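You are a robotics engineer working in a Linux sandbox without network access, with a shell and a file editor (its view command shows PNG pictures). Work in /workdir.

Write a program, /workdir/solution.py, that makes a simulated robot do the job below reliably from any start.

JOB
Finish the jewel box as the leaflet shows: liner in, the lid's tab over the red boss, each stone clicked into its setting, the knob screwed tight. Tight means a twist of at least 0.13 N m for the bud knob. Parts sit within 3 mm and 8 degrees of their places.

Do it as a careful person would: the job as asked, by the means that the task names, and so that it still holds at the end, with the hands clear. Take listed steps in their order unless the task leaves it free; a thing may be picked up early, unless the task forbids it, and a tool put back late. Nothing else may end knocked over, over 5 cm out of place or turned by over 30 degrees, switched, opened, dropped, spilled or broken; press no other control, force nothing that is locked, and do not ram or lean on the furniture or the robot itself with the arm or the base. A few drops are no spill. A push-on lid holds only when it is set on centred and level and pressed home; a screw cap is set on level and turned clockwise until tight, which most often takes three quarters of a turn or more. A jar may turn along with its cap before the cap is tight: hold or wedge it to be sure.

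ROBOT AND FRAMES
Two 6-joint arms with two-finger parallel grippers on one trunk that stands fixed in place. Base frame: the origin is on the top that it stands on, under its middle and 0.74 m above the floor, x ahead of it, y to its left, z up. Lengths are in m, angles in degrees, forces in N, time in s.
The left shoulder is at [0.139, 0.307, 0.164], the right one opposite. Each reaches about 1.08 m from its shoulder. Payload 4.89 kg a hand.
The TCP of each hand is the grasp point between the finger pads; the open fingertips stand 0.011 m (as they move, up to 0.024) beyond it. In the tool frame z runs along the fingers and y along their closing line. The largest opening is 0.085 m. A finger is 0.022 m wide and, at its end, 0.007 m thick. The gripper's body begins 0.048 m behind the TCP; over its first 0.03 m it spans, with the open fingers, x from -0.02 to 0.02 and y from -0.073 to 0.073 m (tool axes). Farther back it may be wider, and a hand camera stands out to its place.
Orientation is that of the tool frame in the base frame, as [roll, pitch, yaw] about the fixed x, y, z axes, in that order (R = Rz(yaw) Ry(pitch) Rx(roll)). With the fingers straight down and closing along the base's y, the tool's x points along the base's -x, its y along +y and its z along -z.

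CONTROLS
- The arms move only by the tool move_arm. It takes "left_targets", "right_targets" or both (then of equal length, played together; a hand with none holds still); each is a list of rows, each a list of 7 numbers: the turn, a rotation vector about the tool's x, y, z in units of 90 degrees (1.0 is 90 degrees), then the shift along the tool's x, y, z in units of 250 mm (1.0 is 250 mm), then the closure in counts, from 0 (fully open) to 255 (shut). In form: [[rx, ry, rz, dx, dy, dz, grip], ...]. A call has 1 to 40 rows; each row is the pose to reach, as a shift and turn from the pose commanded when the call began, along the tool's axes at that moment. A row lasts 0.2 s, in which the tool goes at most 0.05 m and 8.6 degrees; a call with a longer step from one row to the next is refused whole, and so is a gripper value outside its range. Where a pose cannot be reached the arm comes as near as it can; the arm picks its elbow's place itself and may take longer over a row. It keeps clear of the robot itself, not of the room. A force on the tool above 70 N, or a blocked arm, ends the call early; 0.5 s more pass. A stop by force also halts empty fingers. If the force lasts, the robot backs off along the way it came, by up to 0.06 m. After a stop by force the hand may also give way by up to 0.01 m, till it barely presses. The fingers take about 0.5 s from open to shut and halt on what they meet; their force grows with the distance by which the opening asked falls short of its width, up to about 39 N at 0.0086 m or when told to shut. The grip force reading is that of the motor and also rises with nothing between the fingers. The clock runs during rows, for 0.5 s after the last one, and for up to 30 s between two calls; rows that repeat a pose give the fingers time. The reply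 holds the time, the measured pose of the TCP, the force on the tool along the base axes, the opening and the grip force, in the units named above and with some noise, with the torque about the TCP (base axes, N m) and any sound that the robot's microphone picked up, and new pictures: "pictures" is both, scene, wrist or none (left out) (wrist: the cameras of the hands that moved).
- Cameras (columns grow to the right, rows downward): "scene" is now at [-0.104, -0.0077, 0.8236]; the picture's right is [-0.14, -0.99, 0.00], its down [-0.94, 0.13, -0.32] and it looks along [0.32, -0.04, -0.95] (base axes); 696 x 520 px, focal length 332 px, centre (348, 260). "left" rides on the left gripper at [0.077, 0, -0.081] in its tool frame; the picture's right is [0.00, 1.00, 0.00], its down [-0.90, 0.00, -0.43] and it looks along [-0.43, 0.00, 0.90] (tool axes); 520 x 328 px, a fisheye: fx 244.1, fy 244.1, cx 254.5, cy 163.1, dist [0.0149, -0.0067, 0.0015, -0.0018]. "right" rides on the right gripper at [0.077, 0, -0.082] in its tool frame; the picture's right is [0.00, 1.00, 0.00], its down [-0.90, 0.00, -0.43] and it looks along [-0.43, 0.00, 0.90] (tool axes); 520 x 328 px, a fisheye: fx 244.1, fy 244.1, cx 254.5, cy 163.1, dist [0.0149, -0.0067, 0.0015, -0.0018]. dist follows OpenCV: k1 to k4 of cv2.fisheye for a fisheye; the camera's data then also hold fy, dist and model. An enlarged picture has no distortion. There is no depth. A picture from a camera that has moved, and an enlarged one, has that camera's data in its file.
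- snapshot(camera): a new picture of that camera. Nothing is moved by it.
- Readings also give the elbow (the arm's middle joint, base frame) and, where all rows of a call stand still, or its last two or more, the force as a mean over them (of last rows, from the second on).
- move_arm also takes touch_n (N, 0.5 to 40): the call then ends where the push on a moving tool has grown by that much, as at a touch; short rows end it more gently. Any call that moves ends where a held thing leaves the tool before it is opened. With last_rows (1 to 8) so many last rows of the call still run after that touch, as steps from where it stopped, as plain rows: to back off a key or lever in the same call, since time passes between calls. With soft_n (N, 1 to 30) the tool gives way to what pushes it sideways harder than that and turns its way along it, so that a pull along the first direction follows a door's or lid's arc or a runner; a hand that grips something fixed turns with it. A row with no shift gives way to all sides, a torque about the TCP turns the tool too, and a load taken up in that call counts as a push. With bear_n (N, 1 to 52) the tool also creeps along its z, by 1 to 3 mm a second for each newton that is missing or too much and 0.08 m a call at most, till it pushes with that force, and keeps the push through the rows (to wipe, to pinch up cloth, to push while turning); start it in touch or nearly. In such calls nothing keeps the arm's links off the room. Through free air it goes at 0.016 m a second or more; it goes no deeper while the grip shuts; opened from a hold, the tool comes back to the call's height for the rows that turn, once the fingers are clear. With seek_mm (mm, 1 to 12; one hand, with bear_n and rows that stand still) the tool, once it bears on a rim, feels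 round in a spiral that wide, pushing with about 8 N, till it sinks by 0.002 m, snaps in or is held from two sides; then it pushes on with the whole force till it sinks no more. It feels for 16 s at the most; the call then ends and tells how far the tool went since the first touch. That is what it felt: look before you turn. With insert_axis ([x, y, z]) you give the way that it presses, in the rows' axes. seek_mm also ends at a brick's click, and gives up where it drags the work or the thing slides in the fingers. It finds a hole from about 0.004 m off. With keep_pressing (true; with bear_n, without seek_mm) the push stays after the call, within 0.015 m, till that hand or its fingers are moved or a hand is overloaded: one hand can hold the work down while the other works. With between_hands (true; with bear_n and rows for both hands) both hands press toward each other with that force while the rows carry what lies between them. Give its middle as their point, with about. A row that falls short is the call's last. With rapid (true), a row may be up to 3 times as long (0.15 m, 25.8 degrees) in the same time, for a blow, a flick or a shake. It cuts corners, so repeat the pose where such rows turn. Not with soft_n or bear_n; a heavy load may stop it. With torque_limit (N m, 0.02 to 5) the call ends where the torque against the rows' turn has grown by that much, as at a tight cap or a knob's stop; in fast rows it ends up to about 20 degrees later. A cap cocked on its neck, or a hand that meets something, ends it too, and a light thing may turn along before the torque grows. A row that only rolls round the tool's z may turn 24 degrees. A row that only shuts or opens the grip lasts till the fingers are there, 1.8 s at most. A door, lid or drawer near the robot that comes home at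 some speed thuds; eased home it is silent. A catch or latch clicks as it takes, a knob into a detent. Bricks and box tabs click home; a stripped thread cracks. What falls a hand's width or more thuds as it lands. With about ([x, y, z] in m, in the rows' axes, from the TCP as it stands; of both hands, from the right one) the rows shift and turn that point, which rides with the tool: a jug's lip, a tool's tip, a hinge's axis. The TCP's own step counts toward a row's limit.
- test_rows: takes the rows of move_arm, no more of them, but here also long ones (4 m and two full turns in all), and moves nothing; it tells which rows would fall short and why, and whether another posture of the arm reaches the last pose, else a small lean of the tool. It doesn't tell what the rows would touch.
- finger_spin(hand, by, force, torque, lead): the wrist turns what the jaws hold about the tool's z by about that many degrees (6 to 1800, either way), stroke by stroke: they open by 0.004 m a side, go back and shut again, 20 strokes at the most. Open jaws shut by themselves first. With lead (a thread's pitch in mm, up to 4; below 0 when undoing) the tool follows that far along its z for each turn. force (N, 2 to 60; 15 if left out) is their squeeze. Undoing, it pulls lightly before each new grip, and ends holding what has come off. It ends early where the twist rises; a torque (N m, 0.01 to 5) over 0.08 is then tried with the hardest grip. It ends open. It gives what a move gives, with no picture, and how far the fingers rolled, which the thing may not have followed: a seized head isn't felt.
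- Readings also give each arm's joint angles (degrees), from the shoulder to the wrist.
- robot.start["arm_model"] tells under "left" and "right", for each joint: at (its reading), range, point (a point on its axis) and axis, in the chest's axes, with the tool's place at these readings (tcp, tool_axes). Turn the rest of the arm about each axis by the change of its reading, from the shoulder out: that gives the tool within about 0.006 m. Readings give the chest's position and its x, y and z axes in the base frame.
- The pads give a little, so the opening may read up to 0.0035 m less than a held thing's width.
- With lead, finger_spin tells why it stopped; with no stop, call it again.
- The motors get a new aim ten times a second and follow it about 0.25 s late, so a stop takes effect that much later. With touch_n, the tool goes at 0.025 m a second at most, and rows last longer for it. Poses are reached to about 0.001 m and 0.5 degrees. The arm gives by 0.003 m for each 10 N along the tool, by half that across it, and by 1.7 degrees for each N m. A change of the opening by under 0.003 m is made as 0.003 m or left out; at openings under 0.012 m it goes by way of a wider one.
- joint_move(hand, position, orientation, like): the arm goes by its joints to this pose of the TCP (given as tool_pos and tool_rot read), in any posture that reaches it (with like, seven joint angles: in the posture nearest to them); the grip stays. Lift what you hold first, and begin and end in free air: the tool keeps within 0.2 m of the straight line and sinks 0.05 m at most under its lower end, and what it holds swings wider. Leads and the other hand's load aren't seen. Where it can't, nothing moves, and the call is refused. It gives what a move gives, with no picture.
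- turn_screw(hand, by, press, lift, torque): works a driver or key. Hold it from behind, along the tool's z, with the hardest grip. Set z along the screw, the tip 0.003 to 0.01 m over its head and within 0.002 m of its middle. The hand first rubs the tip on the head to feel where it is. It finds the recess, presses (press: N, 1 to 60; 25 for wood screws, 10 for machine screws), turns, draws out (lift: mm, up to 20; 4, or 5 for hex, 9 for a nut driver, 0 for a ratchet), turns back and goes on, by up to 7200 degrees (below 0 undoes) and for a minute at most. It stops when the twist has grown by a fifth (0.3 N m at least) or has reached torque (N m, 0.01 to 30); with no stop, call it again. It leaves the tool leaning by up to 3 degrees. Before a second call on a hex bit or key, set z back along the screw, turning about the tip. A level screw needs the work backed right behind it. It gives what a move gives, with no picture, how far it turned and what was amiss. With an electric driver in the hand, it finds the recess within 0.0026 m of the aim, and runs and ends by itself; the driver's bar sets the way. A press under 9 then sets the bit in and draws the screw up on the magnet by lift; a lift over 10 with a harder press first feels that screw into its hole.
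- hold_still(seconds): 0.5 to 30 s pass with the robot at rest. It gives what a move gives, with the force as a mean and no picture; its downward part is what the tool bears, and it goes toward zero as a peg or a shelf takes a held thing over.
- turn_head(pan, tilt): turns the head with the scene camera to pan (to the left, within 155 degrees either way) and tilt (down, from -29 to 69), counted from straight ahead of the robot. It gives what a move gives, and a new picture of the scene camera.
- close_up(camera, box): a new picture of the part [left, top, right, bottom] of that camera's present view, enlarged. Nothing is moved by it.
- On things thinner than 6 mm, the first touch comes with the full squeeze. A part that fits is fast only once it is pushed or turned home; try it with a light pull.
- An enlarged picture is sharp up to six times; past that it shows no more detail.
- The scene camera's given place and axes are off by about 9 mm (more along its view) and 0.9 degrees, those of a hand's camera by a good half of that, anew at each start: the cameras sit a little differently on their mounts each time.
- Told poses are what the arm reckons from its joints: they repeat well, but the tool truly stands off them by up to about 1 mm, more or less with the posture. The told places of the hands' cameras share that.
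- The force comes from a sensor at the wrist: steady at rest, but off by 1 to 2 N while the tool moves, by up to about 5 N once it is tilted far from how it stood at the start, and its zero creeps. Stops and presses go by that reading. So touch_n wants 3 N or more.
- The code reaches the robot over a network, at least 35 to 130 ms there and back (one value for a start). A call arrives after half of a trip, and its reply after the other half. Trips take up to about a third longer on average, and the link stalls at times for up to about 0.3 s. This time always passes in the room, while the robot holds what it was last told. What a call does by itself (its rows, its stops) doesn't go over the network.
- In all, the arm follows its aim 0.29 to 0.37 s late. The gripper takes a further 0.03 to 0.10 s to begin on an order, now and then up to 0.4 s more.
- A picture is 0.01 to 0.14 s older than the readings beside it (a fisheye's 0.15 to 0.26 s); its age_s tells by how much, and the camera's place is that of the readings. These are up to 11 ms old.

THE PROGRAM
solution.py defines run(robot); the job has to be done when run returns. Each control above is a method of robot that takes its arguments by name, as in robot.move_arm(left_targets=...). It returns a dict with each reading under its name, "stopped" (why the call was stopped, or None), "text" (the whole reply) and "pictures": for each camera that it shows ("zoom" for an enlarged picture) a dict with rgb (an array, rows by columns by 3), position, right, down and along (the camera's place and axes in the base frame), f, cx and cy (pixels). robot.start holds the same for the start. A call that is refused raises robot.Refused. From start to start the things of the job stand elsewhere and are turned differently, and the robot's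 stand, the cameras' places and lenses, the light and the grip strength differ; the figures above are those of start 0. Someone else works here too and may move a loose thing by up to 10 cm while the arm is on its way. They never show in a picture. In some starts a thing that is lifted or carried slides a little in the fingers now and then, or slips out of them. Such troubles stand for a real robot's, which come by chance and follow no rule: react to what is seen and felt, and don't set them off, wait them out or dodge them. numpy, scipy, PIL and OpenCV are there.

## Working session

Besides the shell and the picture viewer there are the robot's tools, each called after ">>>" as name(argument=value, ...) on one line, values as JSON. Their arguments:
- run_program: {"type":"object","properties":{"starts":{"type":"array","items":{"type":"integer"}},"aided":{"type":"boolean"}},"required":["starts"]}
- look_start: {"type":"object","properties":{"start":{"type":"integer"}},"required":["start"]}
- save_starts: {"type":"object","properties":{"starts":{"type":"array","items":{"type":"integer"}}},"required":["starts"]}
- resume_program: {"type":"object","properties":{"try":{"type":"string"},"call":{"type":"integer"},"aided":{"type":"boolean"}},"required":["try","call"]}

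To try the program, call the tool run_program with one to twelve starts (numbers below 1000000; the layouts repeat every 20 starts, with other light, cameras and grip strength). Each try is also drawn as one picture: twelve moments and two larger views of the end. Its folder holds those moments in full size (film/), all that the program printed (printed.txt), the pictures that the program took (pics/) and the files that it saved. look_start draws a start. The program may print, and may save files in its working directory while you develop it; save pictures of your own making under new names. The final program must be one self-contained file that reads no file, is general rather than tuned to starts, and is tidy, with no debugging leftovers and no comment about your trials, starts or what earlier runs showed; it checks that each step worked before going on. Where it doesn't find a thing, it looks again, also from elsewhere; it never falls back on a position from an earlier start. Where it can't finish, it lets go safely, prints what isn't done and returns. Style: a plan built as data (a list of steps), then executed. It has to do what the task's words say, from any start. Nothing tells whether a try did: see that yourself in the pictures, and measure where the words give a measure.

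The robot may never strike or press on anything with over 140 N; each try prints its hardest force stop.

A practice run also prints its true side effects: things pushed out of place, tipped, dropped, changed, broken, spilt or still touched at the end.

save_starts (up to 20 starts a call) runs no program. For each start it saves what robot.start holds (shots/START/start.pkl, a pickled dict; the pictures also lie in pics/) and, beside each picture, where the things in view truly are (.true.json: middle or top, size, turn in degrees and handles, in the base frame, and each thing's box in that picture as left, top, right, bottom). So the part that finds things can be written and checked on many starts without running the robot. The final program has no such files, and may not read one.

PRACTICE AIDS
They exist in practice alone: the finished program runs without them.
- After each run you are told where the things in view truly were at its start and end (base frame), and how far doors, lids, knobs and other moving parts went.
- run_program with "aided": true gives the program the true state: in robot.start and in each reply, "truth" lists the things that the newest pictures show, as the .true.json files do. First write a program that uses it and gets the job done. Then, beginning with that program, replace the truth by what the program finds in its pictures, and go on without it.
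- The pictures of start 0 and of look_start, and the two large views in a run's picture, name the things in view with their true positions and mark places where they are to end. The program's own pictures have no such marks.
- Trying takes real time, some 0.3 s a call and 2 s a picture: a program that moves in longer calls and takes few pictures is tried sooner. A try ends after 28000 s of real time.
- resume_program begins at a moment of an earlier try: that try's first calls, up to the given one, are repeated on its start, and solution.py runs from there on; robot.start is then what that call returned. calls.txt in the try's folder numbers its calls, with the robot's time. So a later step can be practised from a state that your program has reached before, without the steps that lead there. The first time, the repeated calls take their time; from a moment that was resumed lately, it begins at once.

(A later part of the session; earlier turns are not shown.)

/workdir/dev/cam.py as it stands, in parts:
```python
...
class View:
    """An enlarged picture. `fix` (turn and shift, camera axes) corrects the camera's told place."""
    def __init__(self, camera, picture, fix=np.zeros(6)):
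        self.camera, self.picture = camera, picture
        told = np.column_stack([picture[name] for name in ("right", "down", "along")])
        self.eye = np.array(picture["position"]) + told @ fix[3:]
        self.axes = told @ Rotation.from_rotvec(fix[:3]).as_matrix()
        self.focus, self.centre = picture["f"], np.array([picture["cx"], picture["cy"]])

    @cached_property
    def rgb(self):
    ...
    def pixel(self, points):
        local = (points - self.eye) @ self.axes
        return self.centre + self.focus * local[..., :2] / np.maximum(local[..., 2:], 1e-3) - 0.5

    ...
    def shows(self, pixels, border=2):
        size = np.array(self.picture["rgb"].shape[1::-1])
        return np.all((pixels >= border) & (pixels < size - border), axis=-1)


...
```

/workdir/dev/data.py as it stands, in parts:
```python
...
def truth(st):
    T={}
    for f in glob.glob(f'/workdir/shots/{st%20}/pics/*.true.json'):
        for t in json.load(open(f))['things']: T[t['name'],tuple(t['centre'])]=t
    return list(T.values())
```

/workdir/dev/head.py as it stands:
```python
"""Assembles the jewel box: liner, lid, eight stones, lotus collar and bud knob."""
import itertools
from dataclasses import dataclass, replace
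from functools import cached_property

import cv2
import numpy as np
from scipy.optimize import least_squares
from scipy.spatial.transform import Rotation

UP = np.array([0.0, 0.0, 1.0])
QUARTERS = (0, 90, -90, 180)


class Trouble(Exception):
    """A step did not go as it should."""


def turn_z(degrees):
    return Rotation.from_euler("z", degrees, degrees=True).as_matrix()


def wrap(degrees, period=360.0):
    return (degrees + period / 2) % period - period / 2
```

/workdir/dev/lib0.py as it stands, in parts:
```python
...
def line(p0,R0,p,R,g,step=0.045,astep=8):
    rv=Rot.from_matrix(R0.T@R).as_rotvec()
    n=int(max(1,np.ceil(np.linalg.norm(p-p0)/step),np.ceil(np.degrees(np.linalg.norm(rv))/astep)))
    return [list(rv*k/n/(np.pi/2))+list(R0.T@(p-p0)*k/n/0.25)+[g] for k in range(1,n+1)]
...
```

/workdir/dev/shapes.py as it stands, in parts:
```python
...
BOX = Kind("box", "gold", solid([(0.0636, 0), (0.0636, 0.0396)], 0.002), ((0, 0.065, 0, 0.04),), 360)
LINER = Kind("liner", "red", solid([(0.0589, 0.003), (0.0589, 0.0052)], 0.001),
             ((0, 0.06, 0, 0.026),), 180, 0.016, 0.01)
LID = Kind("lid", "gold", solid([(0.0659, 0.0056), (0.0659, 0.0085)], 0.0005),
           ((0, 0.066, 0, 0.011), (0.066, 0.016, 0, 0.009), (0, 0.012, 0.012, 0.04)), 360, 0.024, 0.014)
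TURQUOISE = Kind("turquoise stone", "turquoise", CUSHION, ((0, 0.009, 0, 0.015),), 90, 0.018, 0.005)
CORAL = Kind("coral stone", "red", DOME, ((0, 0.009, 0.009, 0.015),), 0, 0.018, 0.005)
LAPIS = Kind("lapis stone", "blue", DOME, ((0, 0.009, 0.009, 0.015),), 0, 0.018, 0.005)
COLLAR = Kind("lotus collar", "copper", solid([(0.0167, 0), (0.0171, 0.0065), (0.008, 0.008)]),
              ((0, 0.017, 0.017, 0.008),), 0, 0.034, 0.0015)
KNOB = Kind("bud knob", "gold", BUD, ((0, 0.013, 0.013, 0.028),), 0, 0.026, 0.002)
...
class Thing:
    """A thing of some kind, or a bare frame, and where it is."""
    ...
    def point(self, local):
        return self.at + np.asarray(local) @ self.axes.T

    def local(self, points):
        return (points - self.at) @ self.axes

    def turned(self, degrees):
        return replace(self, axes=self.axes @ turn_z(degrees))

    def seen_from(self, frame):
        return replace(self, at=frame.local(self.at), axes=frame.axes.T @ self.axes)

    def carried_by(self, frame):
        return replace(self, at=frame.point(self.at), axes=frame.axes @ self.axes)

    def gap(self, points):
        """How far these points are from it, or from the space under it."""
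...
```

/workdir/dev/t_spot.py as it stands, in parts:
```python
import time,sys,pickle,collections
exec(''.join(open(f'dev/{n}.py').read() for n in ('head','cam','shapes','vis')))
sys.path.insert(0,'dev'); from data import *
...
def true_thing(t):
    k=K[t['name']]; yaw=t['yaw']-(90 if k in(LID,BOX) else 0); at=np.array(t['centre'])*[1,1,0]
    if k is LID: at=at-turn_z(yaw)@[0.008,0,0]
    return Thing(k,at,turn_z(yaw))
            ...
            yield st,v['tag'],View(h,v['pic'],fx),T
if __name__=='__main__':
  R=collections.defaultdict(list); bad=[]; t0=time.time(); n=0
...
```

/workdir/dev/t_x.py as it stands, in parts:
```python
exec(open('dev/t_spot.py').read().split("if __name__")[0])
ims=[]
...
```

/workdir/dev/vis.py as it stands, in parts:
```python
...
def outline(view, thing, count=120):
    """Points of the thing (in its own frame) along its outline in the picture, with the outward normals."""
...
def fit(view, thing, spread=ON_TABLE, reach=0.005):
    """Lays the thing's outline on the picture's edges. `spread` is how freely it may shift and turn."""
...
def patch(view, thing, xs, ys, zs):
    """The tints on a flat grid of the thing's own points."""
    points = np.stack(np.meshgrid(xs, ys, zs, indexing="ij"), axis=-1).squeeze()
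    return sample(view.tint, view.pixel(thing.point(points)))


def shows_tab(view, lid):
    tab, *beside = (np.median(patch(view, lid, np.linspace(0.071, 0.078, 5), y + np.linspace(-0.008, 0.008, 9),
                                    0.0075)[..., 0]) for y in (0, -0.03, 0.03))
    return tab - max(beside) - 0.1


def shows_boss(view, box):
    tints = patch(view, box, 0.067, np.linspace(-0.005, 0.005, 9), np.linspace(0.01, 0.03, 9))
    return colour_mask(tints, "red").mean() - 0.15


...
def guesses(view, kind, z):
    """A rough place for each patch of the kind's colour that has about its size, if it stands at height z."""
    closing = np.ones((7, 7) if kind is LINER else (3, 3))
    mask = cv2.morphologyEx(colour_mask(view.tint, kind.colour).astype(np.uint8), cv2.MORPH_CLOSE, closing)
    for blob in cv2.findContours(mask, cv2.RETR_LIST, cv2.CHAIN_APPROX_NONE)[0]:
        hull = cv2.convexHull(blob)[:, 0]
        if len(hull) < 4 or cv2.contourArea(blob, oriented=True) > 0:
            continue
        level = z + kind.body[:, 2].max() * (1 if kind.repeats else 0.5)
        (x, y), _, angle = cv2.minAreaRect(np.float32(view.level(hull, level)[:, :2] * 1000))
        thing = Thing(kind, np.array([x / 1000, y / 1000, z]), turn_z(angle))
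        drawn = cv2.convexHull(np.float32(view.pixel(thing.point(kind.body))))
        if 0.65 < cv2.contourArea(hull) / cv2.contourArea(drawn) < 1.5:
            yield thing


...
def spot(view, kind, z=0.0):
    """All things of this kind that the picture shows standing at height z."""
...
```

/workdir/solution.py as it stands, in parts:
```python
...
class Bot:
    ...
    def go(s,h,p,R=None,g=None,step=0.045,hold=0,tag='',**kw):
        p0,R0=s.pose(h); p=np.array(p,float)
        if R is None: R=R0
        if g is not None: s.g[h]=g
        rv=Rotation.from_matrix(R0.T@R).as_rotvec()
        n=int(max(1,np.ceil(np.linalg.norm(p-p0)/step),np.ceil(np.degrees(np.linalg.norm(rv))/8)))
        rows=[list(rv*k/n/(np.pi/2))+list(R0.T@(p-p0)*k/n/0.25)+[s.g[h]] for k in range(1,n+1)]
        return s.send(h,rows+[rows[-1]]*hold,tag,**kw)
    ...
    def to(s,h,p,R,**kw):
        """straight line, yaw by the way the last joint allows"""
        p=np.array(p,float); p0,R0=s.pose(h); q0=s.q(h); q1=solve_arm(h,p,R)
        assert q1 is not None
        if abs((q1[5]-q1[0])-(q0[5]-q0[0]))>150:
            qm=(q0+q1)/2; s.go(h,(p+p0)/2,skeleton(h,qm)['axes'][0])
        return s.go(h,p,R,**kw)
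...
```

View /workdir/tmp/m.png

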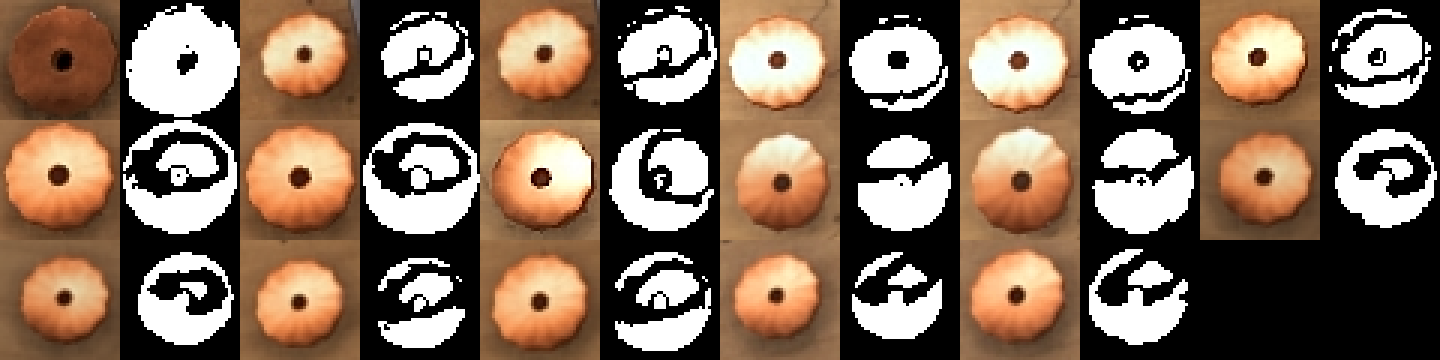

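```bash
cd /workdir; python3 - <<'E'
s=open('dev/vis.py').read()
s=s.replace("(7, 7) if kind is LINER else","(7, 7) if kind in (LINER, COLLAR) else")
a=s.index("def shows_tab"); b=s.index("def shows_boss")
s=s[:a]+'''def shows_tab(view, lid):
    tab, *beside = (np.median(patch(view, lid, np.linspace(0.071, 0.078, 5), y + np.linspace(-0.008, 0.008, 9), 0.0075),
                              axis=(0, 1)) for y in (0, -0.03, 0.03))
    redder, _, brighter = tab - np.max(beside, axis=0)
    return max(redder, 0.3 * brighter) - 0.1


'''+s[b:]
open('dev/vis.py','w').write(s)
E
cat > dev/geo.py <<'E'
# ---------------------------------------------------------------- the arms' geometry
# A pose is (x, y, z, yaw, lean): the TCP, the heading of the hand camera and the tilt about the closing line.

MIRROR = {"right": np.array([1.0, 1.0, 1.0]), "left": np.array([1.0, -1.0, 1.0])}
SHOULDER = np.array([0.06, -0.42, 0.164])   # of the right arm; the left arm is its mirror image
JOINT_RANGE = np.array([[-168, -93, 4, -64, -168, -174], [168, 110, 162, 271, 168, 174]])
# The camera mast, its plinth and the arms' columns, as (one end, other end, radius to keep clear).
POSTS = [((0, 0, 0.12), (-0.16, 0, 0.8), 0.018), ((0, 0, 0), (0, 0, 0.03), 0.055), ((0, 0, 0), (0, 0, 0.08), 0.04),
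         ((0.06, -0.42, 0), (0.06, -0.42, 0.184), 0.085), ((0.06, 0.42, 0), (0.06, 0.42, 0.184), 0.085)]


def tool_axes(poses):
    poses = np.asarray(poses)
    return Rotation.from_euler("xyz", poses[..., [4, 4, 3]] * [0, 1, 1] + [180, 0, 0], degrees=True).as_matrix()


def raised(poses, by):
    return poses + np.array([0, 0, by, 0, 0])


def tip_reach(opening):
    """How far the fingertips stand beyond the TCP."""
    return np.interp(opening, [0.018, 0.034, 0.044, 0.085], [0.0243, 0.0232, 0.022, 0.011])


def solve_arm(hand, poses):
    """The joint angles for these poses (NaN out of reach), and points along the forearm and wrist."""
    def dot(one, other):
        return np.sum(one * other, axis=1, keepdims=True)

    x, _, z = np.moveaxis(tool_axes(poses), -1, 0) * MIRROR[hand]
    centre = poses[:, :3] * MIRROR[hand] - 0.242 * z - SHOULDER
    with np.errstate(invalid="ignore"):
        swing = np.arctan2(centre[:, 1:2], centre[:, :1]) - np.arcsin(0.134 / np.hypot(centre[:, :1], centre[:, 1:2]))
        out = np.hstack([np.cos(swing), np.sin(swing), 0 * swing])
        side = np.cross(UP, out)
        nod = np.arccos(dot(z, side))
        link = np.cross(z, side) / np.sin(nod)
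        wrist = centre - 0.1 * link - 0.134 * side
        bend = np.arccos((dot(wrist, wrist) - 0.425 ** 2 - 0.392 ** 2) / (2 * 0.425 * 0.392))
    lift = np.arctan2(dot(wrist, out), wrist[:, 2:]) - np.arctan2(0.392 * np.sin(bend), 0.425 + 0.392 * np.cos(bend))
    pitch = (lift + bend - np.arctan2(-link[:, 2:], dot(link, out)) + 1.3) % (2 * np.pi) - 1.3
    roll = np.arctan2(-dot(x, np.cross(z, link)), -dot(x, link))
    elbow = 0.425 * (np.sin(lift) * out + np.cos(lift) * UP)
    links = np.vstack([np.linspace(elbow, wrist, 12), np.linspace(wrist, wrist + 0.134 * side, 4),
                       np.linspace(wrist + 0.134 * side, centre, 4)])
    return np.degrees(np.hstack([swing, lift, bend, pitch, nod, roll])), (links.swapaxes(0, 1) + SHOULDER) * MIRROR[hand]


def unwound(hand, poses):
    """The poses with their yaw counted the way that the last joint has to turn to get there."""
    poses = np.array(poses)
    joints, _ = solve_arm(hand, poses)
    wound = np.nan_to_num(MIRROR[hand][1] * (180 + joints[:, 0] - joints[:, 5]))
    poses[:, 3] = wound + wrap(poses[:, 3] - wound)
    return poses


def folded(hand, swing):
    """The pose of the arm drawn in, with its first joint at this angle."""
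    place = SHOULDER + turn_z(swing) @ [0.345, 0.134, 0.334]
    return np.r_[place * MIRROR[hand], (180 + swing) * MIRROR[hand][1], 0]


def hand_balls(opening, load=None):
    """Balls (x, y, z, radius) in the tool frame that cover the hand and what it holds."""
    half, tip = opening / 2, tip_reach(opening)
    finger = [(x, half + 0.0035, tip - 0.0035, 0.0045) for x in (-0.007, 0, 0.007)]
    finger += [(x, half + 0.007, tip - back, 0.008) for x in (-0.004, 0.004) for back in (0.014, 0.028)]
    finger += [(0, half + 0.012, tip - 0.044, 0.015), (0, 0.03 + 0.4 * half, -0.045, 0.019),
               (0, 0.04 + 0.25 * half, -0.065, 0.022)]
    body = [(0, 0, z, 0.04) for z in np.linspace(-0.09, -0.26, 6)] + [(0.05, 0, -0.1, 0.025), (0.078, 0, -0.095, 0.025)]
    balls = np.vstack([finger, np.multiply(finger, [1, -1, 1, 1]), body])
    if load:
        underside = [(x + half * u, half * v, 0) for x, half, _, _ in load.kind.blocks[:2]
                     for u, v in itertools.product(np.linspace(-1, 1, 7 if half > 0.03 else 3), repeat=2)]
        balls = np.vstack([balls, np.c_[load.point(underside), np.zeros(len(underside))]])
    return balls


def room(hand, poses, balls, things):
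    """The least clearance of arm and hand at each pose; negative where the arm cannot be."""
    joints, links = solve_arm(hand, poses)
    centres = poses[:, None, :3] + balls[:, :3] @ tool_axes(poses).swapaxes(1, 2)
    gaps = [thing.gap(centres) - balls[:, 3] - 0.001 for thing in things]
    centres, radii = np.hstack([centres, links]), np.r_[balls[:, 3], np.full(links.shape[1], 0.04)]
    for start, end, radius in POSTS:
        post, offsets = np.subtract(end, start), centres - start
        along = np.clip(offsets @ post / (post @ post), 0, 1)
        gaps.append(np.linalg.norm(offsets - along[..., None] * post, axis=-1) - radii - radius)
    possible = np.all((joints > JOINT_RANGE[0]) & (joints < JOINT_RANGE[1]), axis=1) & (joints[:, 2] < 140)
    return np.where(possible, np.hstack(gaps).min(axis=1), -1.0)


def trace(corners, stride=0.04):
    """Poses at most a row apart, from the first corner (left out) through all the others."""
    poses = []
    for start, end in zip(corners, corners[1:]):
        steps = max(np.linalg.norm((end - start)[:3]) / stride, np.linalg.norm((end - start)[3:]) / 8)
        poses += list(np.linspace(start, end, int(np.ceil(steps)) + 1)[1:])
    return np.array(poses or corners[-1:])


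def routes(start, goal):
    """Corners of ways that lead up, across and down: first the low straight ones, then those with a halt to turn."""
    def at_least(level, pose):
        return raised(pose, max(level - pose[2], 0))

    for level in (0.065, 0.09, 0.115, 0.15):
        yield [start, at_least(level, start), at_least(level, goal), goal]
    halts = np.array(list(itertools.product((0.14, 0.22, 0.32), (-0.25, -0.12, 0, 0.12, 0.25))))
    for halt in sorted(halts, key=lambda xy: np.linalg.norm(xy - start[:2]) + np.linalg.norm(xy - goal[:2])):
        for level, shares in itertools.product((0.09, 0.14), ((0, 1), (0, 0), (1, 1), (0.5, 0.5))):
            turns = [np.r_[halt, level, start[3:] + share * (goal - start)[3:]] for share in shares]
            yield [start, at_least(level, start), *turns, at_least(level, goal), goal]


E
cat > dev/arm.py <<'E'
# ---------------------------------------------------------------- one arm

NEAR, WIDE = [130, 10, 380, 260], [110, 0, 400, 240]    # parts of a hand camera's picture
# Poses of the right hand from which the table is seen from four sides and two heights.
CALIBRATION = np.array([(0.21, 0.10, 0.11, 110, 0), (0.15, 0.10, 0.19, 200, 0),
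                        (0.15, 0.18, 0.11, 290, 0), (0.21, 0.18, 0.19, 380, 0)])


class Arm:
    def __init__(self, robot, hand):
        self.robot, self.hand, self.reply = robot, hand, robot.start
        self.opening = 0.085    # as asked of the fingers
        self.load = None        # the held thing, in the tool frame
        self.mount = None       # the camera's told place in the tool frame
        self.fix = None         # how the camera truly sits there

    def read(self, name):
        return self.reply[f"{self.hand}_{name}"]

    @property
    def tool(self):
        axes = Rotation.from_euler("xyz", self.read("tool_rot"), degrees=True).as_matrix()
        return Thing(None, np.array(self.read("tool_pos")), axes)

    @property
    def pose(self):
        _, lean, yaw = self.read("tool_rot")
        return np.r_[self.read("tool_pos"), yaw, lean]

    @property
    def held(self):
        return self.load.carried_by(self.tool)

    def rows(self, poses):
        """The argument of move_arm that takes this hand through the poses."""
        turns = Rotation.from_matrix(self.tool.axes.T @ tool_axes(poses)).as_rotvec() / (np.pi / 2)
        closure = np.interp(self.opening, [0, 0.018, 0.032, 0.052, 0.0852], [255, 200, 160, 100, 0]).round()
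        rows = np.c_[turns, self.tool.local(poses[:, :3]) / 0.25, np.full(len(poses), closure)]
        return {f"{self.hand}_targets": rows.tolist()}

    def send(self, poses, **options):
        """Runs these poses as rows and tells whether they were stopped."""
        self.reply = self.robot.move_arm(**self.rows(np.array(poses)), **options)
        if self.load and self.read("width") < self.load.kind.grip - 0.004:
            raise Trouble(f"the {self.load.kind.name} slipped out of the fingers")
        return bool(self.reply["stopped"])

    def stay(self, rows=2, **options):
        self.send([self.pose] * rows, **options)

    def move(self, *corners):
        poses = trace(unwound(self.hand, [self.pose, *corners]))
        for first in range(0, len(poses), 40):
            if self.send(poses[first:first + 40]):
                raise Trouble("the hand met something")
        miss = self.pose - corners[-1]
        if np.linalg.norm(miss[:3]) > 0.004 or np.abs(wrap(miss[3:])).max() > 2:
            raise Trouble("the arm fell short")

    def line_up(self, pose):
        """Comes down to the pose until it stands there exactly, with the joints' play taken up as in a descent."""
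        for _ in range(4):
            self.move(raised(pose, 0.004), pose)
            if np.linalg.norm((self.pose - pose)[:2]) < 0.0003:
                return

    def lower(self, pose, touch=4):
        """Feels its way down to the pose and tells whether it touched something."""
        return self.send(trace(unwound(self.hand, [self.pose, pose]), 0.005), touch_n=touch)

    def grip(self, opening):
        self.opening = opening
        self.stay()

    def let_go(self):
        self.load = None
        self.grip(min(self.read("width") + 0.01, 0.085))

    def travel(self, goal, things, opening=None, then=None):
        """Goes to the goal by a clear way, if there is one and it can go straight on to `then`; tells if it did."""
        if opening and not self.load:
            self.opening = opening
        balls = hand_balls(self.load.kind.grip if self.load else self.opening, self.load)
        start, goal, last = unwound(self.hand, [self.pose, goal, goal if then is None else then])
        refusals = 0
        for corners in routes(start, goal):
            gaps = room(self.hand, trace(corners[1:], 0.01), balls, things)
            ends = room(self.hand, np.array([start, goal]), balls, []), room(self.hand, goal[None], balls, things)
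            if gaps.min() < max(min(0.01, *ends[0], *ends[1]) - 0.002, -0.01):
                continue
            poses = trace(corners + [last])
            if "every row is in reach" in self.robot.test_rows(**self.rows(poses[::-(len(poses) // 40 + 1)][::-1]))["text"]:
                self.move(*corners[1:])
                return True
            refusals += 1
            if refusals == 3:
                break
        return False

    def swing(self, *angles):
        """Draws the arm in and swings it round its column."""
        for pose in (folded(self.hand, angle) for angle in angles):
            joints = np.insert(solve_arm(self.hand, pose[None])[0], 2, 0)
            self.reply = self.robot.joint_move(hand=self.hand, position=pose[:3].tolist(),
                                               orientation=[180, 0, float(wrap(pose[3]))], like=joints.tolist())
            if np.linalg.norm((self.pose - pose)[:3]) > 0.02:
                raise Trouble(f"the {self.hand} arm could not swing round")

    def park(self):
        if self.pose[2] < 0.15:
            self.move(raised(self.pose, 0.16 - self.pose[2]))
        self.swing(min(self.read("joint angles")[0], 10), -70, -150)

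    def unpark(self):
        self.swing(-70, 10)

    def picture(self, box):
        self.stay()
        return self.robot.close_up(camera=self.hand, box=box)["pictures"]["zoom"]

    def look(self, box=NEAR):
        """A view whose place is counted from the TCP's reading, so that the two agree."""
        picture = self.picture(box)
        return View(self.hand, dict(picture, position=self.tool.point(self.mount)), self.fix)

    def calibrate(self, other_views):
        """Finds how the hand camera sits; gives the fixes for it and for the cameras of the other views."""
        side = MIRROR[self.hand][1]
        poses, views, mounts = CALIBRATION * [1, side, 1, side, 1], [], []
        for pose in poses:
            if not self.travel(pose, [], 0.085):
                raise Trouble("the hand cannot look round the table")
            views.append(View(self.hand, self.picture(WIDE)))
            mounts.append(self.tool.local(views[-1].eye))
        fixes = calibrate(views + other_views, poses.mean(axis=0))
        self.mount, self.fix = np.mean(mounts, axis=0), fixes[self.hand]
        return fixes


E
cat > dev/bench.py <<'E'
# ---------------------------------------------------------------- the work

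@dataclass(frozen=True)
class Step:
    kind: Kind
    seat: tuple         # where the part's underside ends up, in the frame of the box or, once that is on, of the lid
    entry: float        # how far above its seat it meets the rim or the stud
    press: float        # N
    turn: float = 0.0
    clicks: bool = False
    screws: bool = False

    def target(self, host):
        return Thing(self.kind, np.array(self.seat), turn_z(self.turn)).carried_by(host)


def grasp_poses(part):
    """Ways to grip the part, their costs, and whether the part can be fitted as it is then held."""
    kind, poses, costs = part.kind, [], []
    for turn, lean in itertools.product(range(-180, 180, 15), (0, 15, -15, 25, -25, 35, -35, 45, -45)):
        askew = abs(wrap(turn, kind.repeats)) if kind in (TURQUOISE, LINER) else 0
        if kind is LINER and askew:
            continue
        pose = np.array([0, 0, 0, part.yaw + turn, lean])
        tips = max(kind.tips, 0.0015 + 0.005 * abs(np.sin(np.radians(lean))))
        pose[:3] = part.at + tips * UP - tool_axes(pose) @ [0.006 * np.sign(lean), 0, tip_reach(kind.grip)]
        poses.append(pose)
        costs.append((100 + abs(lean) + askew if lean or askew else 0) + (abs(turn) / 2 if kind is LID else 0))
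    return np.array(poses), np.array(costs)


def poses_to_put(load, target, turns):
    """Poses of the tool that bring its load onto the target, turned by each of these angles."""
    poses = []
    for turn in turns:
        axes = target.turned(turn).axes @ load.axes.T
        _, lean, yaw = Rotation.from_matrix(axes).as_euler("xyz", degrees=True)
        poses.append(np.r_[target.at - axes @ load.at, yaw, lean])
    return np.array(poses)


def nearest(things, to):
    return min(things, key=lambda thing: np.linalg.norm(thing.at - to.at), default=None)


class Bench:
    """What lies on the table, and the work on it. One arm works while the other is parked."""

    def __init__(self, robot):
        self.robot = robot
        self.arms = [Arm(robot, "left"), Arm(robot, "right")]
        self.arm = None         # the arm at work
        self.scene_fix = None
        self.host = None        # the box and, once that is on, the lid
        self.loose = []
        self.done = []

    def things(self, apart_from=None):
        on_lid = [step.target(self.host) for step in self.done if not step.kind.large]
        return [thing for thing in [self.host, *on_lid, *self.loose] if thing and thing is not apart_from]

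    # -- getting about

    def use(self, arm, scene_views=()):
        if arm is not self.arm:
            if self.arm:
                self.arm.park()
            self.arm = arm
            if arm:
                arm.unpark()
        if arm and (arm.fix is None or scene_views):
            self.scene_fix = arm.calibrate(list(scene_views)).get("scene", self.scene_fix)

    def go_above(self, poses, costs, height, opening=None, things=None, wanted=0.015):
        """Takes a hand to this height above the best of the poses, and gives that pose's index."""
        things = self.things() if things is None else things
        load, options = self.arm and self.arm.load, []
        for arm in [self.arm] if load else self.arms:
            balls = hand_balls(load.kind.grip if load else opening, load)
            gaps = np.min([room(arm.hand, raised(poses, share * height), balls, things) for share in (0, 0.5, 1)], axis=0)
            yaws = unwound(arm.hand, np.vstack([arm.pose, poses]))[:, 3]
            effort = np.abs(yaws[1:] - yaws[0]) / 15 if arm is self.arm else 30
            totals = costs + effort + 60 * np.maximum(1 - gaps / wanted, 0)
            options += [(totals[index], index, arm) for index in np.flatnonzero(gaps > 0)]
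        for _, index, arm in sorted(options, key=lambda option: option[0])[:60]:
            self.use(arm)
            if arm.travel(raised(poses[index], height), self.things(), opening, then=poses[index]):
                return index
        raise Trouble("no hand can get there")

    # -- finding things

    def note(self, views):
        """Adds the things on the table that these views show to those known."""
        kinds = {step.kind for step in PLAN[len(self.done):]}
        seen = [thing for view in views for kind in kinds | ({BOX} if not self.host else set())
                for thing in spot(view, kind)]
        for thing in sorted(seen, key=lambda thing: (-thing.kind.half, -thing.clarity)):
            if all(known.gap(thing.at) > thing.kind.half / 2 for known in self.things()):
                if thing.kind is not BOX:
                    self.loose.append(thing)
                elif not self.host:
                    self.host = thing

    def survey(self):
        """Finds the things anew in enlarged pictures of the scene camera, with both arms out of its sight."""
        self.use(None)
        whole, pictures = View("scene", self.robot.start["pictures"]["scene"]), []
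        for ys in ((-0.05, 0.46), (-0.46, 0.05)):
            corners = whole.pixel(np.array(list(itertools.product((-0.14, 0.38), ys, [0]))))
            box = np.clip([corners.min(axis=0), corners.max(axis=0)], 0, whole.size).astype(int).ravel()
            pictures.append(self.robot.close_up(camera="scene", box=box.tolist())["pictures"]["zoom"])
        if self.scene_fix is None:
            self.use(self.arms[0], [View("scene", picture) for picture in pictures])
        views = [View("scene", picture, self.scene_fix) for picture in pictures]
        if self.host:
            seen = nearest([thing for view in views for thing in spot(view, self.host.kind, self.host.at[2])], self.host)
            if seen and np.linalg.norm(seen.at - self.host.at) > 0.012:
                self.move_host(seen)
        self.loose = []
        self.note(views)

    def search(self, found):
        """Looks over the table with the hand cameras until `found` is true."""
        for y, x in itertools.product((0.0, 0.14, 0.28, -0.14, -0.28), (0.1, 0.22, -0.03)):
            if found():
                return True
            poses = np.array([(x + 0.05 * np.cos(np.radians(around)), y + 0.05 * np.sin(np.radians(around)), 0.15,
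                               around + turn, 0) for around in range(0, 360, 30) for turn in (0, 180)])
            try:
                self.go_above(poses, 0, 0, 0.085)
            except Trouble:
                continue
            self.note([self.arm.look(WIDE)])
        return found()

    def move_host(self, seen):
        self.host = seen.turned(90 * round(wrap(self.host.yaw - seen.yaw) / 90))

    def look_over_host(self, turns=QUARTERS, ahead=-0.033, costs=0):
        yaws = self.host.yaw + np.array(turns)
        poses = np.array([[*(self.host.at[:2] + turn_z(yaw)[:2, 0] * ahead), 0.125, yaw, 0] for yaw in yaws])
        self.go_above(poses, costs, 0, 0.085)
        return self.arm.look()

    def measure_host(self):
        """Measures the box or the lid with the camera right over it, where no side wall blurs the outline."""
        for _ in range(3):
            view, before = self.look_over_host(), self.host
            seen = max([fit(view, before), *spot(view, before.kind, before.at[2])], key=lambda thing: thing.clarity)
            if seen.clarity < 0.25:
                break
            self.move_host(seen)
            if np.linalg.norm(seen.at - before.at) < 0.008:
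                return view
        raise Trouble(f"the {self.host.kind.name} is not where it was")

    def find_boss(self):
        """Turns the box's frame so that its x points to the red boss."""
        for turn in sorted(QUARTERS, key=lambda turn: abs(wrap(self.host.yaw + turn)))[:3]:
            if shows_boss(self.look_over_host([turn], ahead=0.03), self.host.turned(turn)) > 0:
                self.host = self.host.turned(turn)
                return
        self.host = self.host.turned(max(QUARTERS, key=lambda turn: abs(wrap(self.host.yaw + turn))))

    # -- handling parts

    def choose(self, kind, attempt):
        def candidates():
            return sorted((thing for thing in self.loose if thing.kind is kind), key=lambda thing: -thing.clarity)

        if not self.search(candidates):
            raise Trouble(f"no {kind.name} is to be seen")
        return candidates()[attempt % len(candidates())]

    def pick(self, part):
        """Grips the part; tells whether it is held the way that it can be fitted."""
        kind, measured = part.kind, False
        opening, hover = kind.grip + 0.014, 0.07 if kind.large else 0.04
        for _ in range(5):
            poses, costs = grasp_poses(part)
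            before = self.arm and self.arm.pose
            best = self.go_above(poses, costs, hover, opening, self.things(apart_from=part))
            if measured and np.linalg.norm((self.arm.pose - before)[:2]) < 0.006:
                break
            view = self.arm.look()
            seen = nearest([fitted for fitted in [fit(view, part, reach=0.003), *spot(view, kind, part.at[2])]
                            if fitted.clarity > 0.5][::-1], part)
            self.loose.remove(part)
            if not seen:
                raise Trouble(f"the {kind.name} is not where it was")
            part, measured = seen, True
            self.loose.append(part)
        arm = self.arm
        if arm.lower(poses[best]):
            raise Trouble(f"the fingers met something beside the {kind.name}")
        arm.grip(0)
        if abs(arm.read("width") - kind.grip) > 0.004:
            raise Trouble(f"the fingers did not get the {kind.name}")
        self.loose.remove(part)
        arm.load = part.seen_from(arm.tool)
        arm.load = fit(arm.look(), arm.held).seen_from(arm.tool)
        return costs[best] < 100

    def set_down(self):
        """Puts the load on a free place in the open, and lets go."""
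        arm, half = self.arm, self.arm.load.kind.half
        spots = np.array(list(itertools.product(np.arange(0.1, 0.3 - 1.4 * half, 0.02), np.arange(-0.26, 0.25, 0.02), [0])))
        spots = spots[np.min([thing.gap(spots) for thing in self.things()], axis=0) > half + 0.01]
        held, turns = arm.held, np.arange(0, 360, 45)
        poses = np.vstack([poses_to_put(arm.load, replace(held, at=spot), turns) for spot in spots])
        best = self.go_above(poses, 50 * np.linalg.norm(poses[:, :2] - arm.pose[:2], axis=1), 0.03, wanted=0.03)
        arm.lower(raised(poses[best], -0.015))
        self.loose.append(Thing(held.kind, arm.held.at * [1, 1, 0], turn_z(arm.held.yaw), 1.0))
        arm.let_go()
        arm.move(raised(arm.pose, 0.04))

    def check_load(self, view):
        held = self.arm.held
        seen = fit(view, held)
        if np.linalg.norm(seen.at - held.at) > 0.001 or seen.clarity < 0.5 * held.clarity:
            raise Trouble(f"the {held.kind.name} slid in the fingers")
        self.arm.load = seen.seen_from(self.arm.tool)

    def go_over_seat(self, step):
        """Takes the load above its seat, and gives the pose of the tool in which it is seated."""
        target, load = step.target(self.host), self.arm.load
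        if step.kind.repeats:
            turns = np.arange(0, 360, step.kind.repeats)
        else:
            turns = np.array(QUARTERS) + self.arm.held.yaw - self.arm.pose[3]
        if step.kind is TURQUOISE:
            turns = turns + 0
        poses = poses_to_put(load, target, turns)
        return poses[self.go_above(poses, 0, step.entry + 0.02, things=[])]

    def put_in(self, step):
        arm = self.arm
        if step.kind.large:
            self.go_over_seat(step)
            self.check_load(arm.look())
        else:
            self.check_load(self.measure_host())
        seated = self.go_over_seat(step)
        arm.line_up(raised(seated, step.entry + 0.004))
        arm.lower(raised(seated, -0.003), touch=3)
        heard = arm.reply.get("heard", "")
        arm.stay(5, bear_n=step.press)
        heard += arm.reply.get("heard", "")
        if abs(arm.pose[2] - seated[2]) > 0.002:
            arm.stay(5, bear_n=step.press, seek_mm=3)
            heard += arm.reply.get("heard", "")
        if abs(arm.pose[2] - seated[2]) > 0.002 or step.clicks and not heard:
            raise Trouble(f"the {step.kind.name} did not go home")
        if step.screws:
            self.screw_tight()
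        arm.let_go()
        arm.move(raised(arm.pose, 0.05))

    def screw_tight(self):
        arm = self.arm
        arm.load = None
        for _ in range(8):
            arm.reply = self.robot.finger_spin(hand=arm.hand, by=1800, force=30, torque=0.2, lead=1.0)
            if arm.reply["stopped"]:
                break

    def recover(self):
        arm = self.arm
        if arm and arm.load and arm.read("width") > 0.003:
            self.set_down()
        elif arm:
            arm.let_go()
        self.survey()

    def do(self, step):
        for attempt in range(6):
            try:
                if attempt or not self.host:
                    self.recover()
                if step.kind is LINER:
                    if not self.search(lambda: self.host):
                        raise Trouble("the box is not to be seen")
                    self.measure_host()
                    self.find_boss()
                while not self.pick(self.choose(step.kind, attempt)):
                    self.set_down()
                self.put_in(step)
                if step.kind is LID:
                    self.host = step.target(self.host)
                self.done.append(step)
                self.measure_host()
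                return
            except (Trouble, self.robot.Refused) as trouble:
                print(f"{step.kind.name}: {trouble}")
        raise Trouble("gave up")


PLAN = [
    Step(LINER, (0, 0, 0.004), entry=0.036, press=6, turn=90),
    Step(LID, (0, 0, 0.034), entry=0.007, press=15),
    *[Step(TURQUOISE, (x, y, 0.009), entry=0.004, press=20, clicks=True) for x in (0.045, -0.045) for y in (0.045, -0.045)],
    *[Step(CORAL, (x, 0, 0.009), entry=0.004, press=20, clicks=True) for x in (0.045, -0.045)],
    *[Step(LAPIS, (0, y, 0.009), entry=0.004, press=20, clicks=True) for y in (0.045, -0.045)],
    Step(COLLAR, (0, 0, 0.023), entry=0.017, press=6),
    Step(KNOB, (0, 0, 0.0366), entry=0.004, press=4, screws=True),
]


def run(robot):
    bench = Bench(robot)
    try:
        for arm in reversed(bench.arms):
            arm.park()
        for step in PLAN:
            bench.do(step)
    except (Trouble, robot.Refused) as trouble:
        print(f"Stopped: {trouble}. Not done:", ", ".join(step.kind.name for step in PLAN[len(bench.done):]))
    bench.use(None)
E
python3 - <<'E'
s=open('/workdir/dev/cam.py').read()
s=s.replace('''np.array([picture["cx"], picture["cy"]])
''','''np.array([picture["cx"], picture["cy"]])
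        self.size = np.array(picture["rgb"].shape[1::-1])
''').replace('''        size = np.array(self.picture["rgb"].shape[1::-1])
        return np.all((pixels >= border) & (pixels < size - border), axis=-1)''','''        return np.all((pixels >= border) & (pixels < self.size - border), axis=-1)''')
open('/workdir/dev/cam.py','w').write(s)
E
cat > dev/shim.py <<'E'


# ================= development only
import pickle, time as _time, traceback
LOG = []
_K = {'square turquoise stone':TURQUOISE,'round coral stone':CORAL,'round lapis stone':LAPIS,'lotus collar':COLLAR,'bud knob':KNOB,'velvet liner':LINER,'jewel box lid':LID,'jewel box':BOX}
class _Robot:
    def __init__(s, r): s._r = r; s.start = r.start; s.Refused = r.Refused; s.n = 0; s.truth = None; s.t = 0
    def __getattr__(s, name):
        def call(**kw):
            s.n += 1
            try: rep = getattr(s._r, name)(**kw)
            except s._r.Refused as e:
                LOG.append(f'#{s.n} {name} REFUSED {e}'); raise
            if name == 'close_up': s.truth = rep.get('truth'); LOG.append(f'#{s.n} picture'); return rep
            if name == 'test_rows':
                if 'every row' not in rep['text']: LOG.append(f"#{s.n} test {rep['text'][:200]}")
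                return rep
            h = kw.get('hand') or ('left' if 'left_targets' in kw else 'right')
            known = ('stopped','text','time','pictures','truth','chest position','chest axes','head pan, tilt')
            ex = {k: v for k, v in rep.items() if k not in known and not k.startswith(('left_','right_','stopped in')) and 'joints allow' not in k}
            opt = {k: v for k, v in kw.items() if not k.endswith('targets') and k not in ('hand','like','position','orientation')}
            s.t = rep['time']
            LOG.append(f"#{s.n} {name[:5]} {h[0]} t{rep['time']} {len(kw.get(h+'_targets',[]))} {opt or ''} {rep[h+'_tool_pos']} {rep[h+'_tool_rot']} F{rep[h+'_ft_force']} M{rep[h+'_moment'][2]} w{rep[h+'_width']} {rep['stopped'] or ''} {ex or ''}")
            return rep
        return call
def _fmt(x):
    if isinstance(x, Thing): return f"<{x.kind.name.split()[0]} {(x.at*1e3).round(1).tolist()} y{x.yaw:.1f} c{x.clarity:.2f}>"
    if isinstance(x, Step): return f"{x.kind.name}{x.seat}"
    if isinstance(x, np.ndarray): return str(x.round(4).tolist()) if x.size < 7 else f'[{len(x)}]'
    if isinstance(x, (list, tuple)): return ' '.join(_fmt(v) for v in x)
    return '' if isinstance(x, View) or x is None or callable(x) else str(x)
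def _trace(cls, name, after=None):
    f = getattr(cls, name)
    def g(self, *a, **k):
        LOG.append(f'> {name} {_fmt(a)}')
        try: r = f(self, *a, **k)
        except Trouble as e:
            LOG.append(f'! {name}: {e}'); raise
        LOG.append(f'< {name} {_fmt(r)} {after(self) if after else ""}')
        return r
    setattr(cls, name, g)
for _n in dir(Bench):
    if not _n.startswith('_') and _n not in ('things', 'use', 'go_above', 'note', 'move_host', 'look_over_host', 'search', 'choose') and callable(getattr(Bench, _n)):
        _trace(Bench, _n, {'survey': lambda b: _fmt(b.things()), 'measure_host': lambda b: _fmt(b.host), 'find_boss': lambda b: _fmt(b.host),
                           'pick': lambda b: _fmt(b.arm.load), 'check_load': lambda b: _fmt(b.arm.load)}.get(_n))
VIEWS = []
_look = Arm.look
def _look2(self, *a):
    v = _look(self, *a)
    pic = {k: x for k, x in v.picture.items() if k != 'rgb'}
    VIEWS.append(dict(n=self.robot.n, hand=self.hand, pic=pic, fix=self.fix, tool=(self.tool.at, self.tool.axes), truth=self.robot.truth,
                      load=self.load and (self.load.kind.name, self.load.at, self.load.axes)))
    if self.load and self.robot.truth:
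        for t in self.robot.truth:
            if _K.get(t['name']) is self.load.kind and np.linalg.norm(np.array(t['centre']) - self.tool.at) < 0.04:
                LOG.append(f"   truth in hand {(self.tool.local(np.array(t['centre']))*1e3).round(1)} yaw {t['yaw']} tilt {t['tilt']}")
    return v
Arm.look = _look2
_run = run
def run(robot):
    r = _Robot(robot); t0 = _time.process_time()
    global print
    import builtins
    def print(*a):
        LOG.append('PRINT ' + ' '.join(map(str, a))); builtins.print(f'#{r.n} t{r.t}', *a)
    try: _run(r)
    except Exception:
        LOG.append(traceback.format_exc()); builtins.print(traceback.format_exc()[-600:]); raise
    finally:
        open('log.txt', 'w').write('\n'.join(LOG)); pickle.dump(VIEWS, open('views.pkl', 'wb'))
        builtins.print('calls', r.n, 'time', r.t, 'cpu', round(_time.process_time() - t0))
E
cat > dev/build.sh <<'E'
#!/bin/bash
# build.sh [dev]
cd /workdir/dev
cat head.py cam.py shapes.py vis.py geo.py arm.py bench.py > ../solution.py
[ "$1" = dev ] && cat shim.py >> ../solution.py
python3 -c "import ast;ast.parse(open('/workdir/solution.py').read())" && wc -l ../solution.py
E
chmod +x dev/build.sh; dev/build.sh dev; python3 dev/t_spot.py | grep -v "^false . cal\|^(" ; cat > dev/t_geo.py <<'E'
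import sys,time,pickle,collections
exec(open('dev/t_spot.py').read().split("if __name__")[0].replace("'shapes','vis'","'shapes','vis','geo','arm','bench'"))
print(solve_arm('left',folded('left',-150)[None])[0], solve_arm('right',np.array([[0.3866,0.0361,0.3146,180,0]]))[0])
for st in range(20):
    T=[true_thing(t) for t in truth(st) if t['name'] in K]
    if not any(t.kind is BOX for t in T): T.append(Thing(BOX,np.array([0.131,-0.05,0]),np.eye(3)))
    out=[]; t0=time.time()
    for p in T:
        if p.kind is BOX: continue
        poses,costs=grasp_poses(p); best=[]
        for h in MIRROR:
            g=np.min([room(h,raised(poses,s*0.04),hand_balls(p.kind.grip+0.014),[t for t in T if t is not p]) for s in (0,.5,1)],0)
            tot=costs+60*np.maximum(1-g/0.015,0)+1e4*(g<=0); i=tot.argmin(); best.append((tot[i],h[0],g[i],poses[i]))
        b=min(best,key=lambda x:x[0])
        if b[0]>25: out.append(f"{p.kind.name[:5]}{p.at[:2].round(3).tolist()} {b[1]} c{b[0]:.0f} g{b[2]*1e3:.0f} y{b[3][3]:.0f} l{b[3][4]:.0f}")
    print(st,round(time.time()-t0,1),out)
E
python3 dev/t_geo.py
```

```text
1012 ../solution.py
false 2 scene coral stone [ 0.1    0.315 -0.   ] 0.99 0
false 2 scene box [-0.011 -0.182  0.   ] 0.55 -0.15
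false 3 scene coral stone [ 0.065 -0.072  0.   ] 0.57 0
false 3 scene box [ 0.01  -0.237  0.   ] 0.57 -0.15
false 4 scene turquoise stone [0.167 0.304 0.   ] 0.83 0
false 4 scene box [ 0.003 -0.263  0.   ] 0.59 -0.15
false 5 scene box [ 0.039 -0.16  -0.   ] 0.72 -0.15
miss 5 cal box
false 5 box box [ 0.131 -0.032 -0.   ] 0.34 -0.15
false 6 scene box [ 0.021 -0.257 -0.   ] 0.58 -0.15
miss 6 cal lotus collar
false 7 scene box [ 0.012 -0.232  0.   ] 0.71 -0.15
miss 7 cal box
false 8 scene box [ 0.022 -0.244 -0.   ] 0.49 -0.15
false 9 scene box [ 0.02  -0.141  0.   ] 0.57 -0.15
false 10 scene box [-0.007 -0.223 -0.   ] 0.68 -0.15
false 10 cal lid [ 0.126 -0.038 -0.   ] 0.6 0.03
false 10 lid box [ 0.026 -0.227 -0.   ] 0.35 -0.15
false 11 scene box [ 0.022 -0.268 -0.   ] 0.72 -0.15
false 11 cal lid [ 0.121 -0.042  0.   ] 0.32 0.24
false 11 cal box [ 0.061 -0.263 -0.   ] 0.28 -0.15
false 11 lid box [ 0.056 -0.269 -0.   ] 0.37 -0.13
0.09018649321336013
[[-150.          -15.04475197   80.06068362   65.01593165   90.
    -0.        ]] [[40.57484048  7.27384463 86.96578122 94.23962585 90.         40.57484048]]
0 0.4 ['lotus[-0.019, 0.149] r c115 g43 y-60 l-15', 'turqu[0.095, 0.307] r c130 g15 y298 l15', 'lapis[0.16, 0.343] r c55 g1 y-60 l0']
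1 0.4 ['lotus[-0.041, 0.094] r c125 g19 y-109 l-25', 'lapis[0.163, 0.375] r c130 g11 y-19 l15']
2 0.4 []
3 0.4 ['lotus[0.073, 0.056] r c39 g5 y54 l0']
4 0.4 ['bud k[-0.023, 0.128] r c115 g26 y-56 l-15']
5 0.5 ['bud k[0.038, 0.294] r c48 g3 y-97 l0']
6 0.5 ['turqu[0.014, 0.147] r c58 g0 y-44 l0']
7 0.5 []
8 0.5 ['lotus[-0.041, 0.106] r c118 g14 y-93 l-15', 'turqu[0.033, 0.095] r c115 g21 y37 l15']
9 0.5 ['lid[0.024, -0.144] l c40 g5 y16 l0', 'turqu[0.055, 0.29] r c40 g5 y237 l0']
10 0.5 []
11 0.5 ['lid[0.026, -0.277] l c30 g15 y63 l0']
12 0.5 ['turqu[0.026, 0.075] r c137 g12 y-107 l-25', 'coral[0.035, 0.141] r c29 g8 y-46 l0']
13 0.5 ['lotus[0.002, 0.161] r c28 g8 y-55 l0', 'bud k[-0.012, 0.096] r c125 g27 y-86 l-25']
14 0.5 ['lid[0.009, -0.156] l c32 g7 y30 l0', 'turqu[0.005, 0.138] r c115 g16 y-33 l-15', 'lapis[0.115, 0.324] r c138 g9 y-67 l15', 'bud k[-0.022, 0.315] r c27 g8 y-128 l0']
15 0.4 ['lotus[-0.036, 0.122] r c119 g14 y220 l-15', 'turqu[0.012, 0.123] r c116 g15 y-11 l15']
16 0.5 ['lotus[0.014, 0.12] r c115 g18 y-67 l-15', 'turqu[0.096, 0.06] r c45 g4 y-2 l0', 'lapis[0.153, 0.329] r c40 g5 y-65 l0']
17 0.5 []
18 0.5 ['lotus[0.086, 0.299] r c115 g17 y-97 l15']
19 0.5 []
```

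>>> run_program(starts=[2], aided=true)

```text
start 2: the program crashed; ended at 526 s after 960 calls; force stops 0; side effects: jb red1 is still touched; picture: runs/019_start2/film.png
truly, at the start (base frame, m): velvet liner middle [0.194, -0.228, 0.013], turned 89.0 degrees; jewel box lid middle [0.0, -0.184, 0.02], turned 101.0 degrees; lotus collar middle [0.016, 0.179, 0.004], turned 93.0 degrees; square turquoise stone middle [0.235, 0.052, 0.007], turned 101.0 degrees; square turquoise stone middle [0.124, 0.14, 0.007], turned 132.0 degrees; square turquoise stone middle [0.15, 0.205, 0.007], turned 106.0 degrees; square turquoise stone middle [0.097, 0.223, 0.007], turned 156.0 degrees; round coral stone middle [0.2, 0.239, 0.008], turned 41.0 degrees; round lapis stone middle [0.226, 0.168, 0.008], turned 81.0 degrees; round lapis stone middle [0.258, 0.261, 0.008], turned 70.0 degrees; bud knob middle [0.008, 0.257, 0.014], turned 53.0 degrees
truly, at the end (base frame, m): velvet liner middle [0.13, 0.0, 0.017], turned 90.0 degrees; jewel box lid middle [0.139, 0.001, 0.054], turned 90.0 degrees; lotus collar middle [0.016, 0.179, 0.004], turned 93.0 degrees; square turquoise stone middle [0.086, 0.046, 0.052], turned 89.0 degrees; square turquoise stone middle [0.086, -0.044, 0.052], turned 89.0 degrees; square turquoise stone middle [0.176, -0.044, 0.052], turned 90.0 degrees; round coral stone middle [0.176, 0.001, 0.052], turned 12.0 degrees; round coral stone middle [0.1, 0.316, 0.02], turned 128.0 degrees; round lapis stone middle [0.226, 0.168, 0.008], turned 81.0 degrees; round lapis stone middle [0.258, 0.261, 0.008], turned 70.0 degrees; bud knob middle [0.008, 0.257, 0.014], turned 53.0 degrees; jewel box middle [0.131, 0.001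, 0.02], turned 90.0 degrees; spouted pot middle [-0.276, 0.566, 0.067], turned -165.0 degrees
#12 t21.9 liner: the arm fell short
#229 t270.5 coral stone: the hand met something
#266 t318.2 coral stone: the hand met something
#301 t342.3 coral stone: the arm fell short
#410 t385.7 coral stone: the fingers did not get the coral stone
#560 t402.0 coral stone: no hand can get there
#701 t444.9 coral stone: no hand can get there
#959 t499.5 coral stone: no hand can get there
#959 t499.5 Stopped: gave up. Not done: coral stone, lapis stone, lapis stone, lotus collar, bud knob
Traceback (most recent call last):
  File "solution.py", line 1007, in run
    try: _run(r)
         ~~~~^^^
  File "solution.py", line 940, in run
    bench.use(None)
    ~~~~~~~~~^^^^^^
  File "solution.py", line 688, in use
    self.arm.park()
    ~~~~~~~~~~~~~^^
  File "solution.py", line 593, in park
    self.move(raised(self.pose, 0.16 - self.pose[2]))
    ~~~~~~~~~^^^^^^^^^^^^^^^^^^^^^^^^^^^^^^^^^^^^^^^^
  File "solution.py", line 540, in move
    raise Trouble("the arm fell short")
<run_path>.Trouble: the arm fell short

calls 960 time 525.8 cpu 10
Traceback (most recent call last):
  File "solution.py", line 1007, in run
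    try: _run(r)
         ~~~~^^^
  File "solution.py", line 940, in run
    bench.use(None)
    ~~~~~~~~~^^^^^^
  File "solution.py", line 688, in use
    self.arm.park()
    ~~~~~~~~~~~~~^^
  File "solution.py", line 593, in park
    self.move(raised(self.pose, 0.16 - self.pose[2]))
    ~~~~~~~~~^^^^^^^^^^^^^^^^^^^^^^^^^^^^^^^^^^^^^^^^
  File "solution.py", line 540, in move
    raise Trouble("the arm fell short")
<run_path>.Trouble: the arm fell short
```

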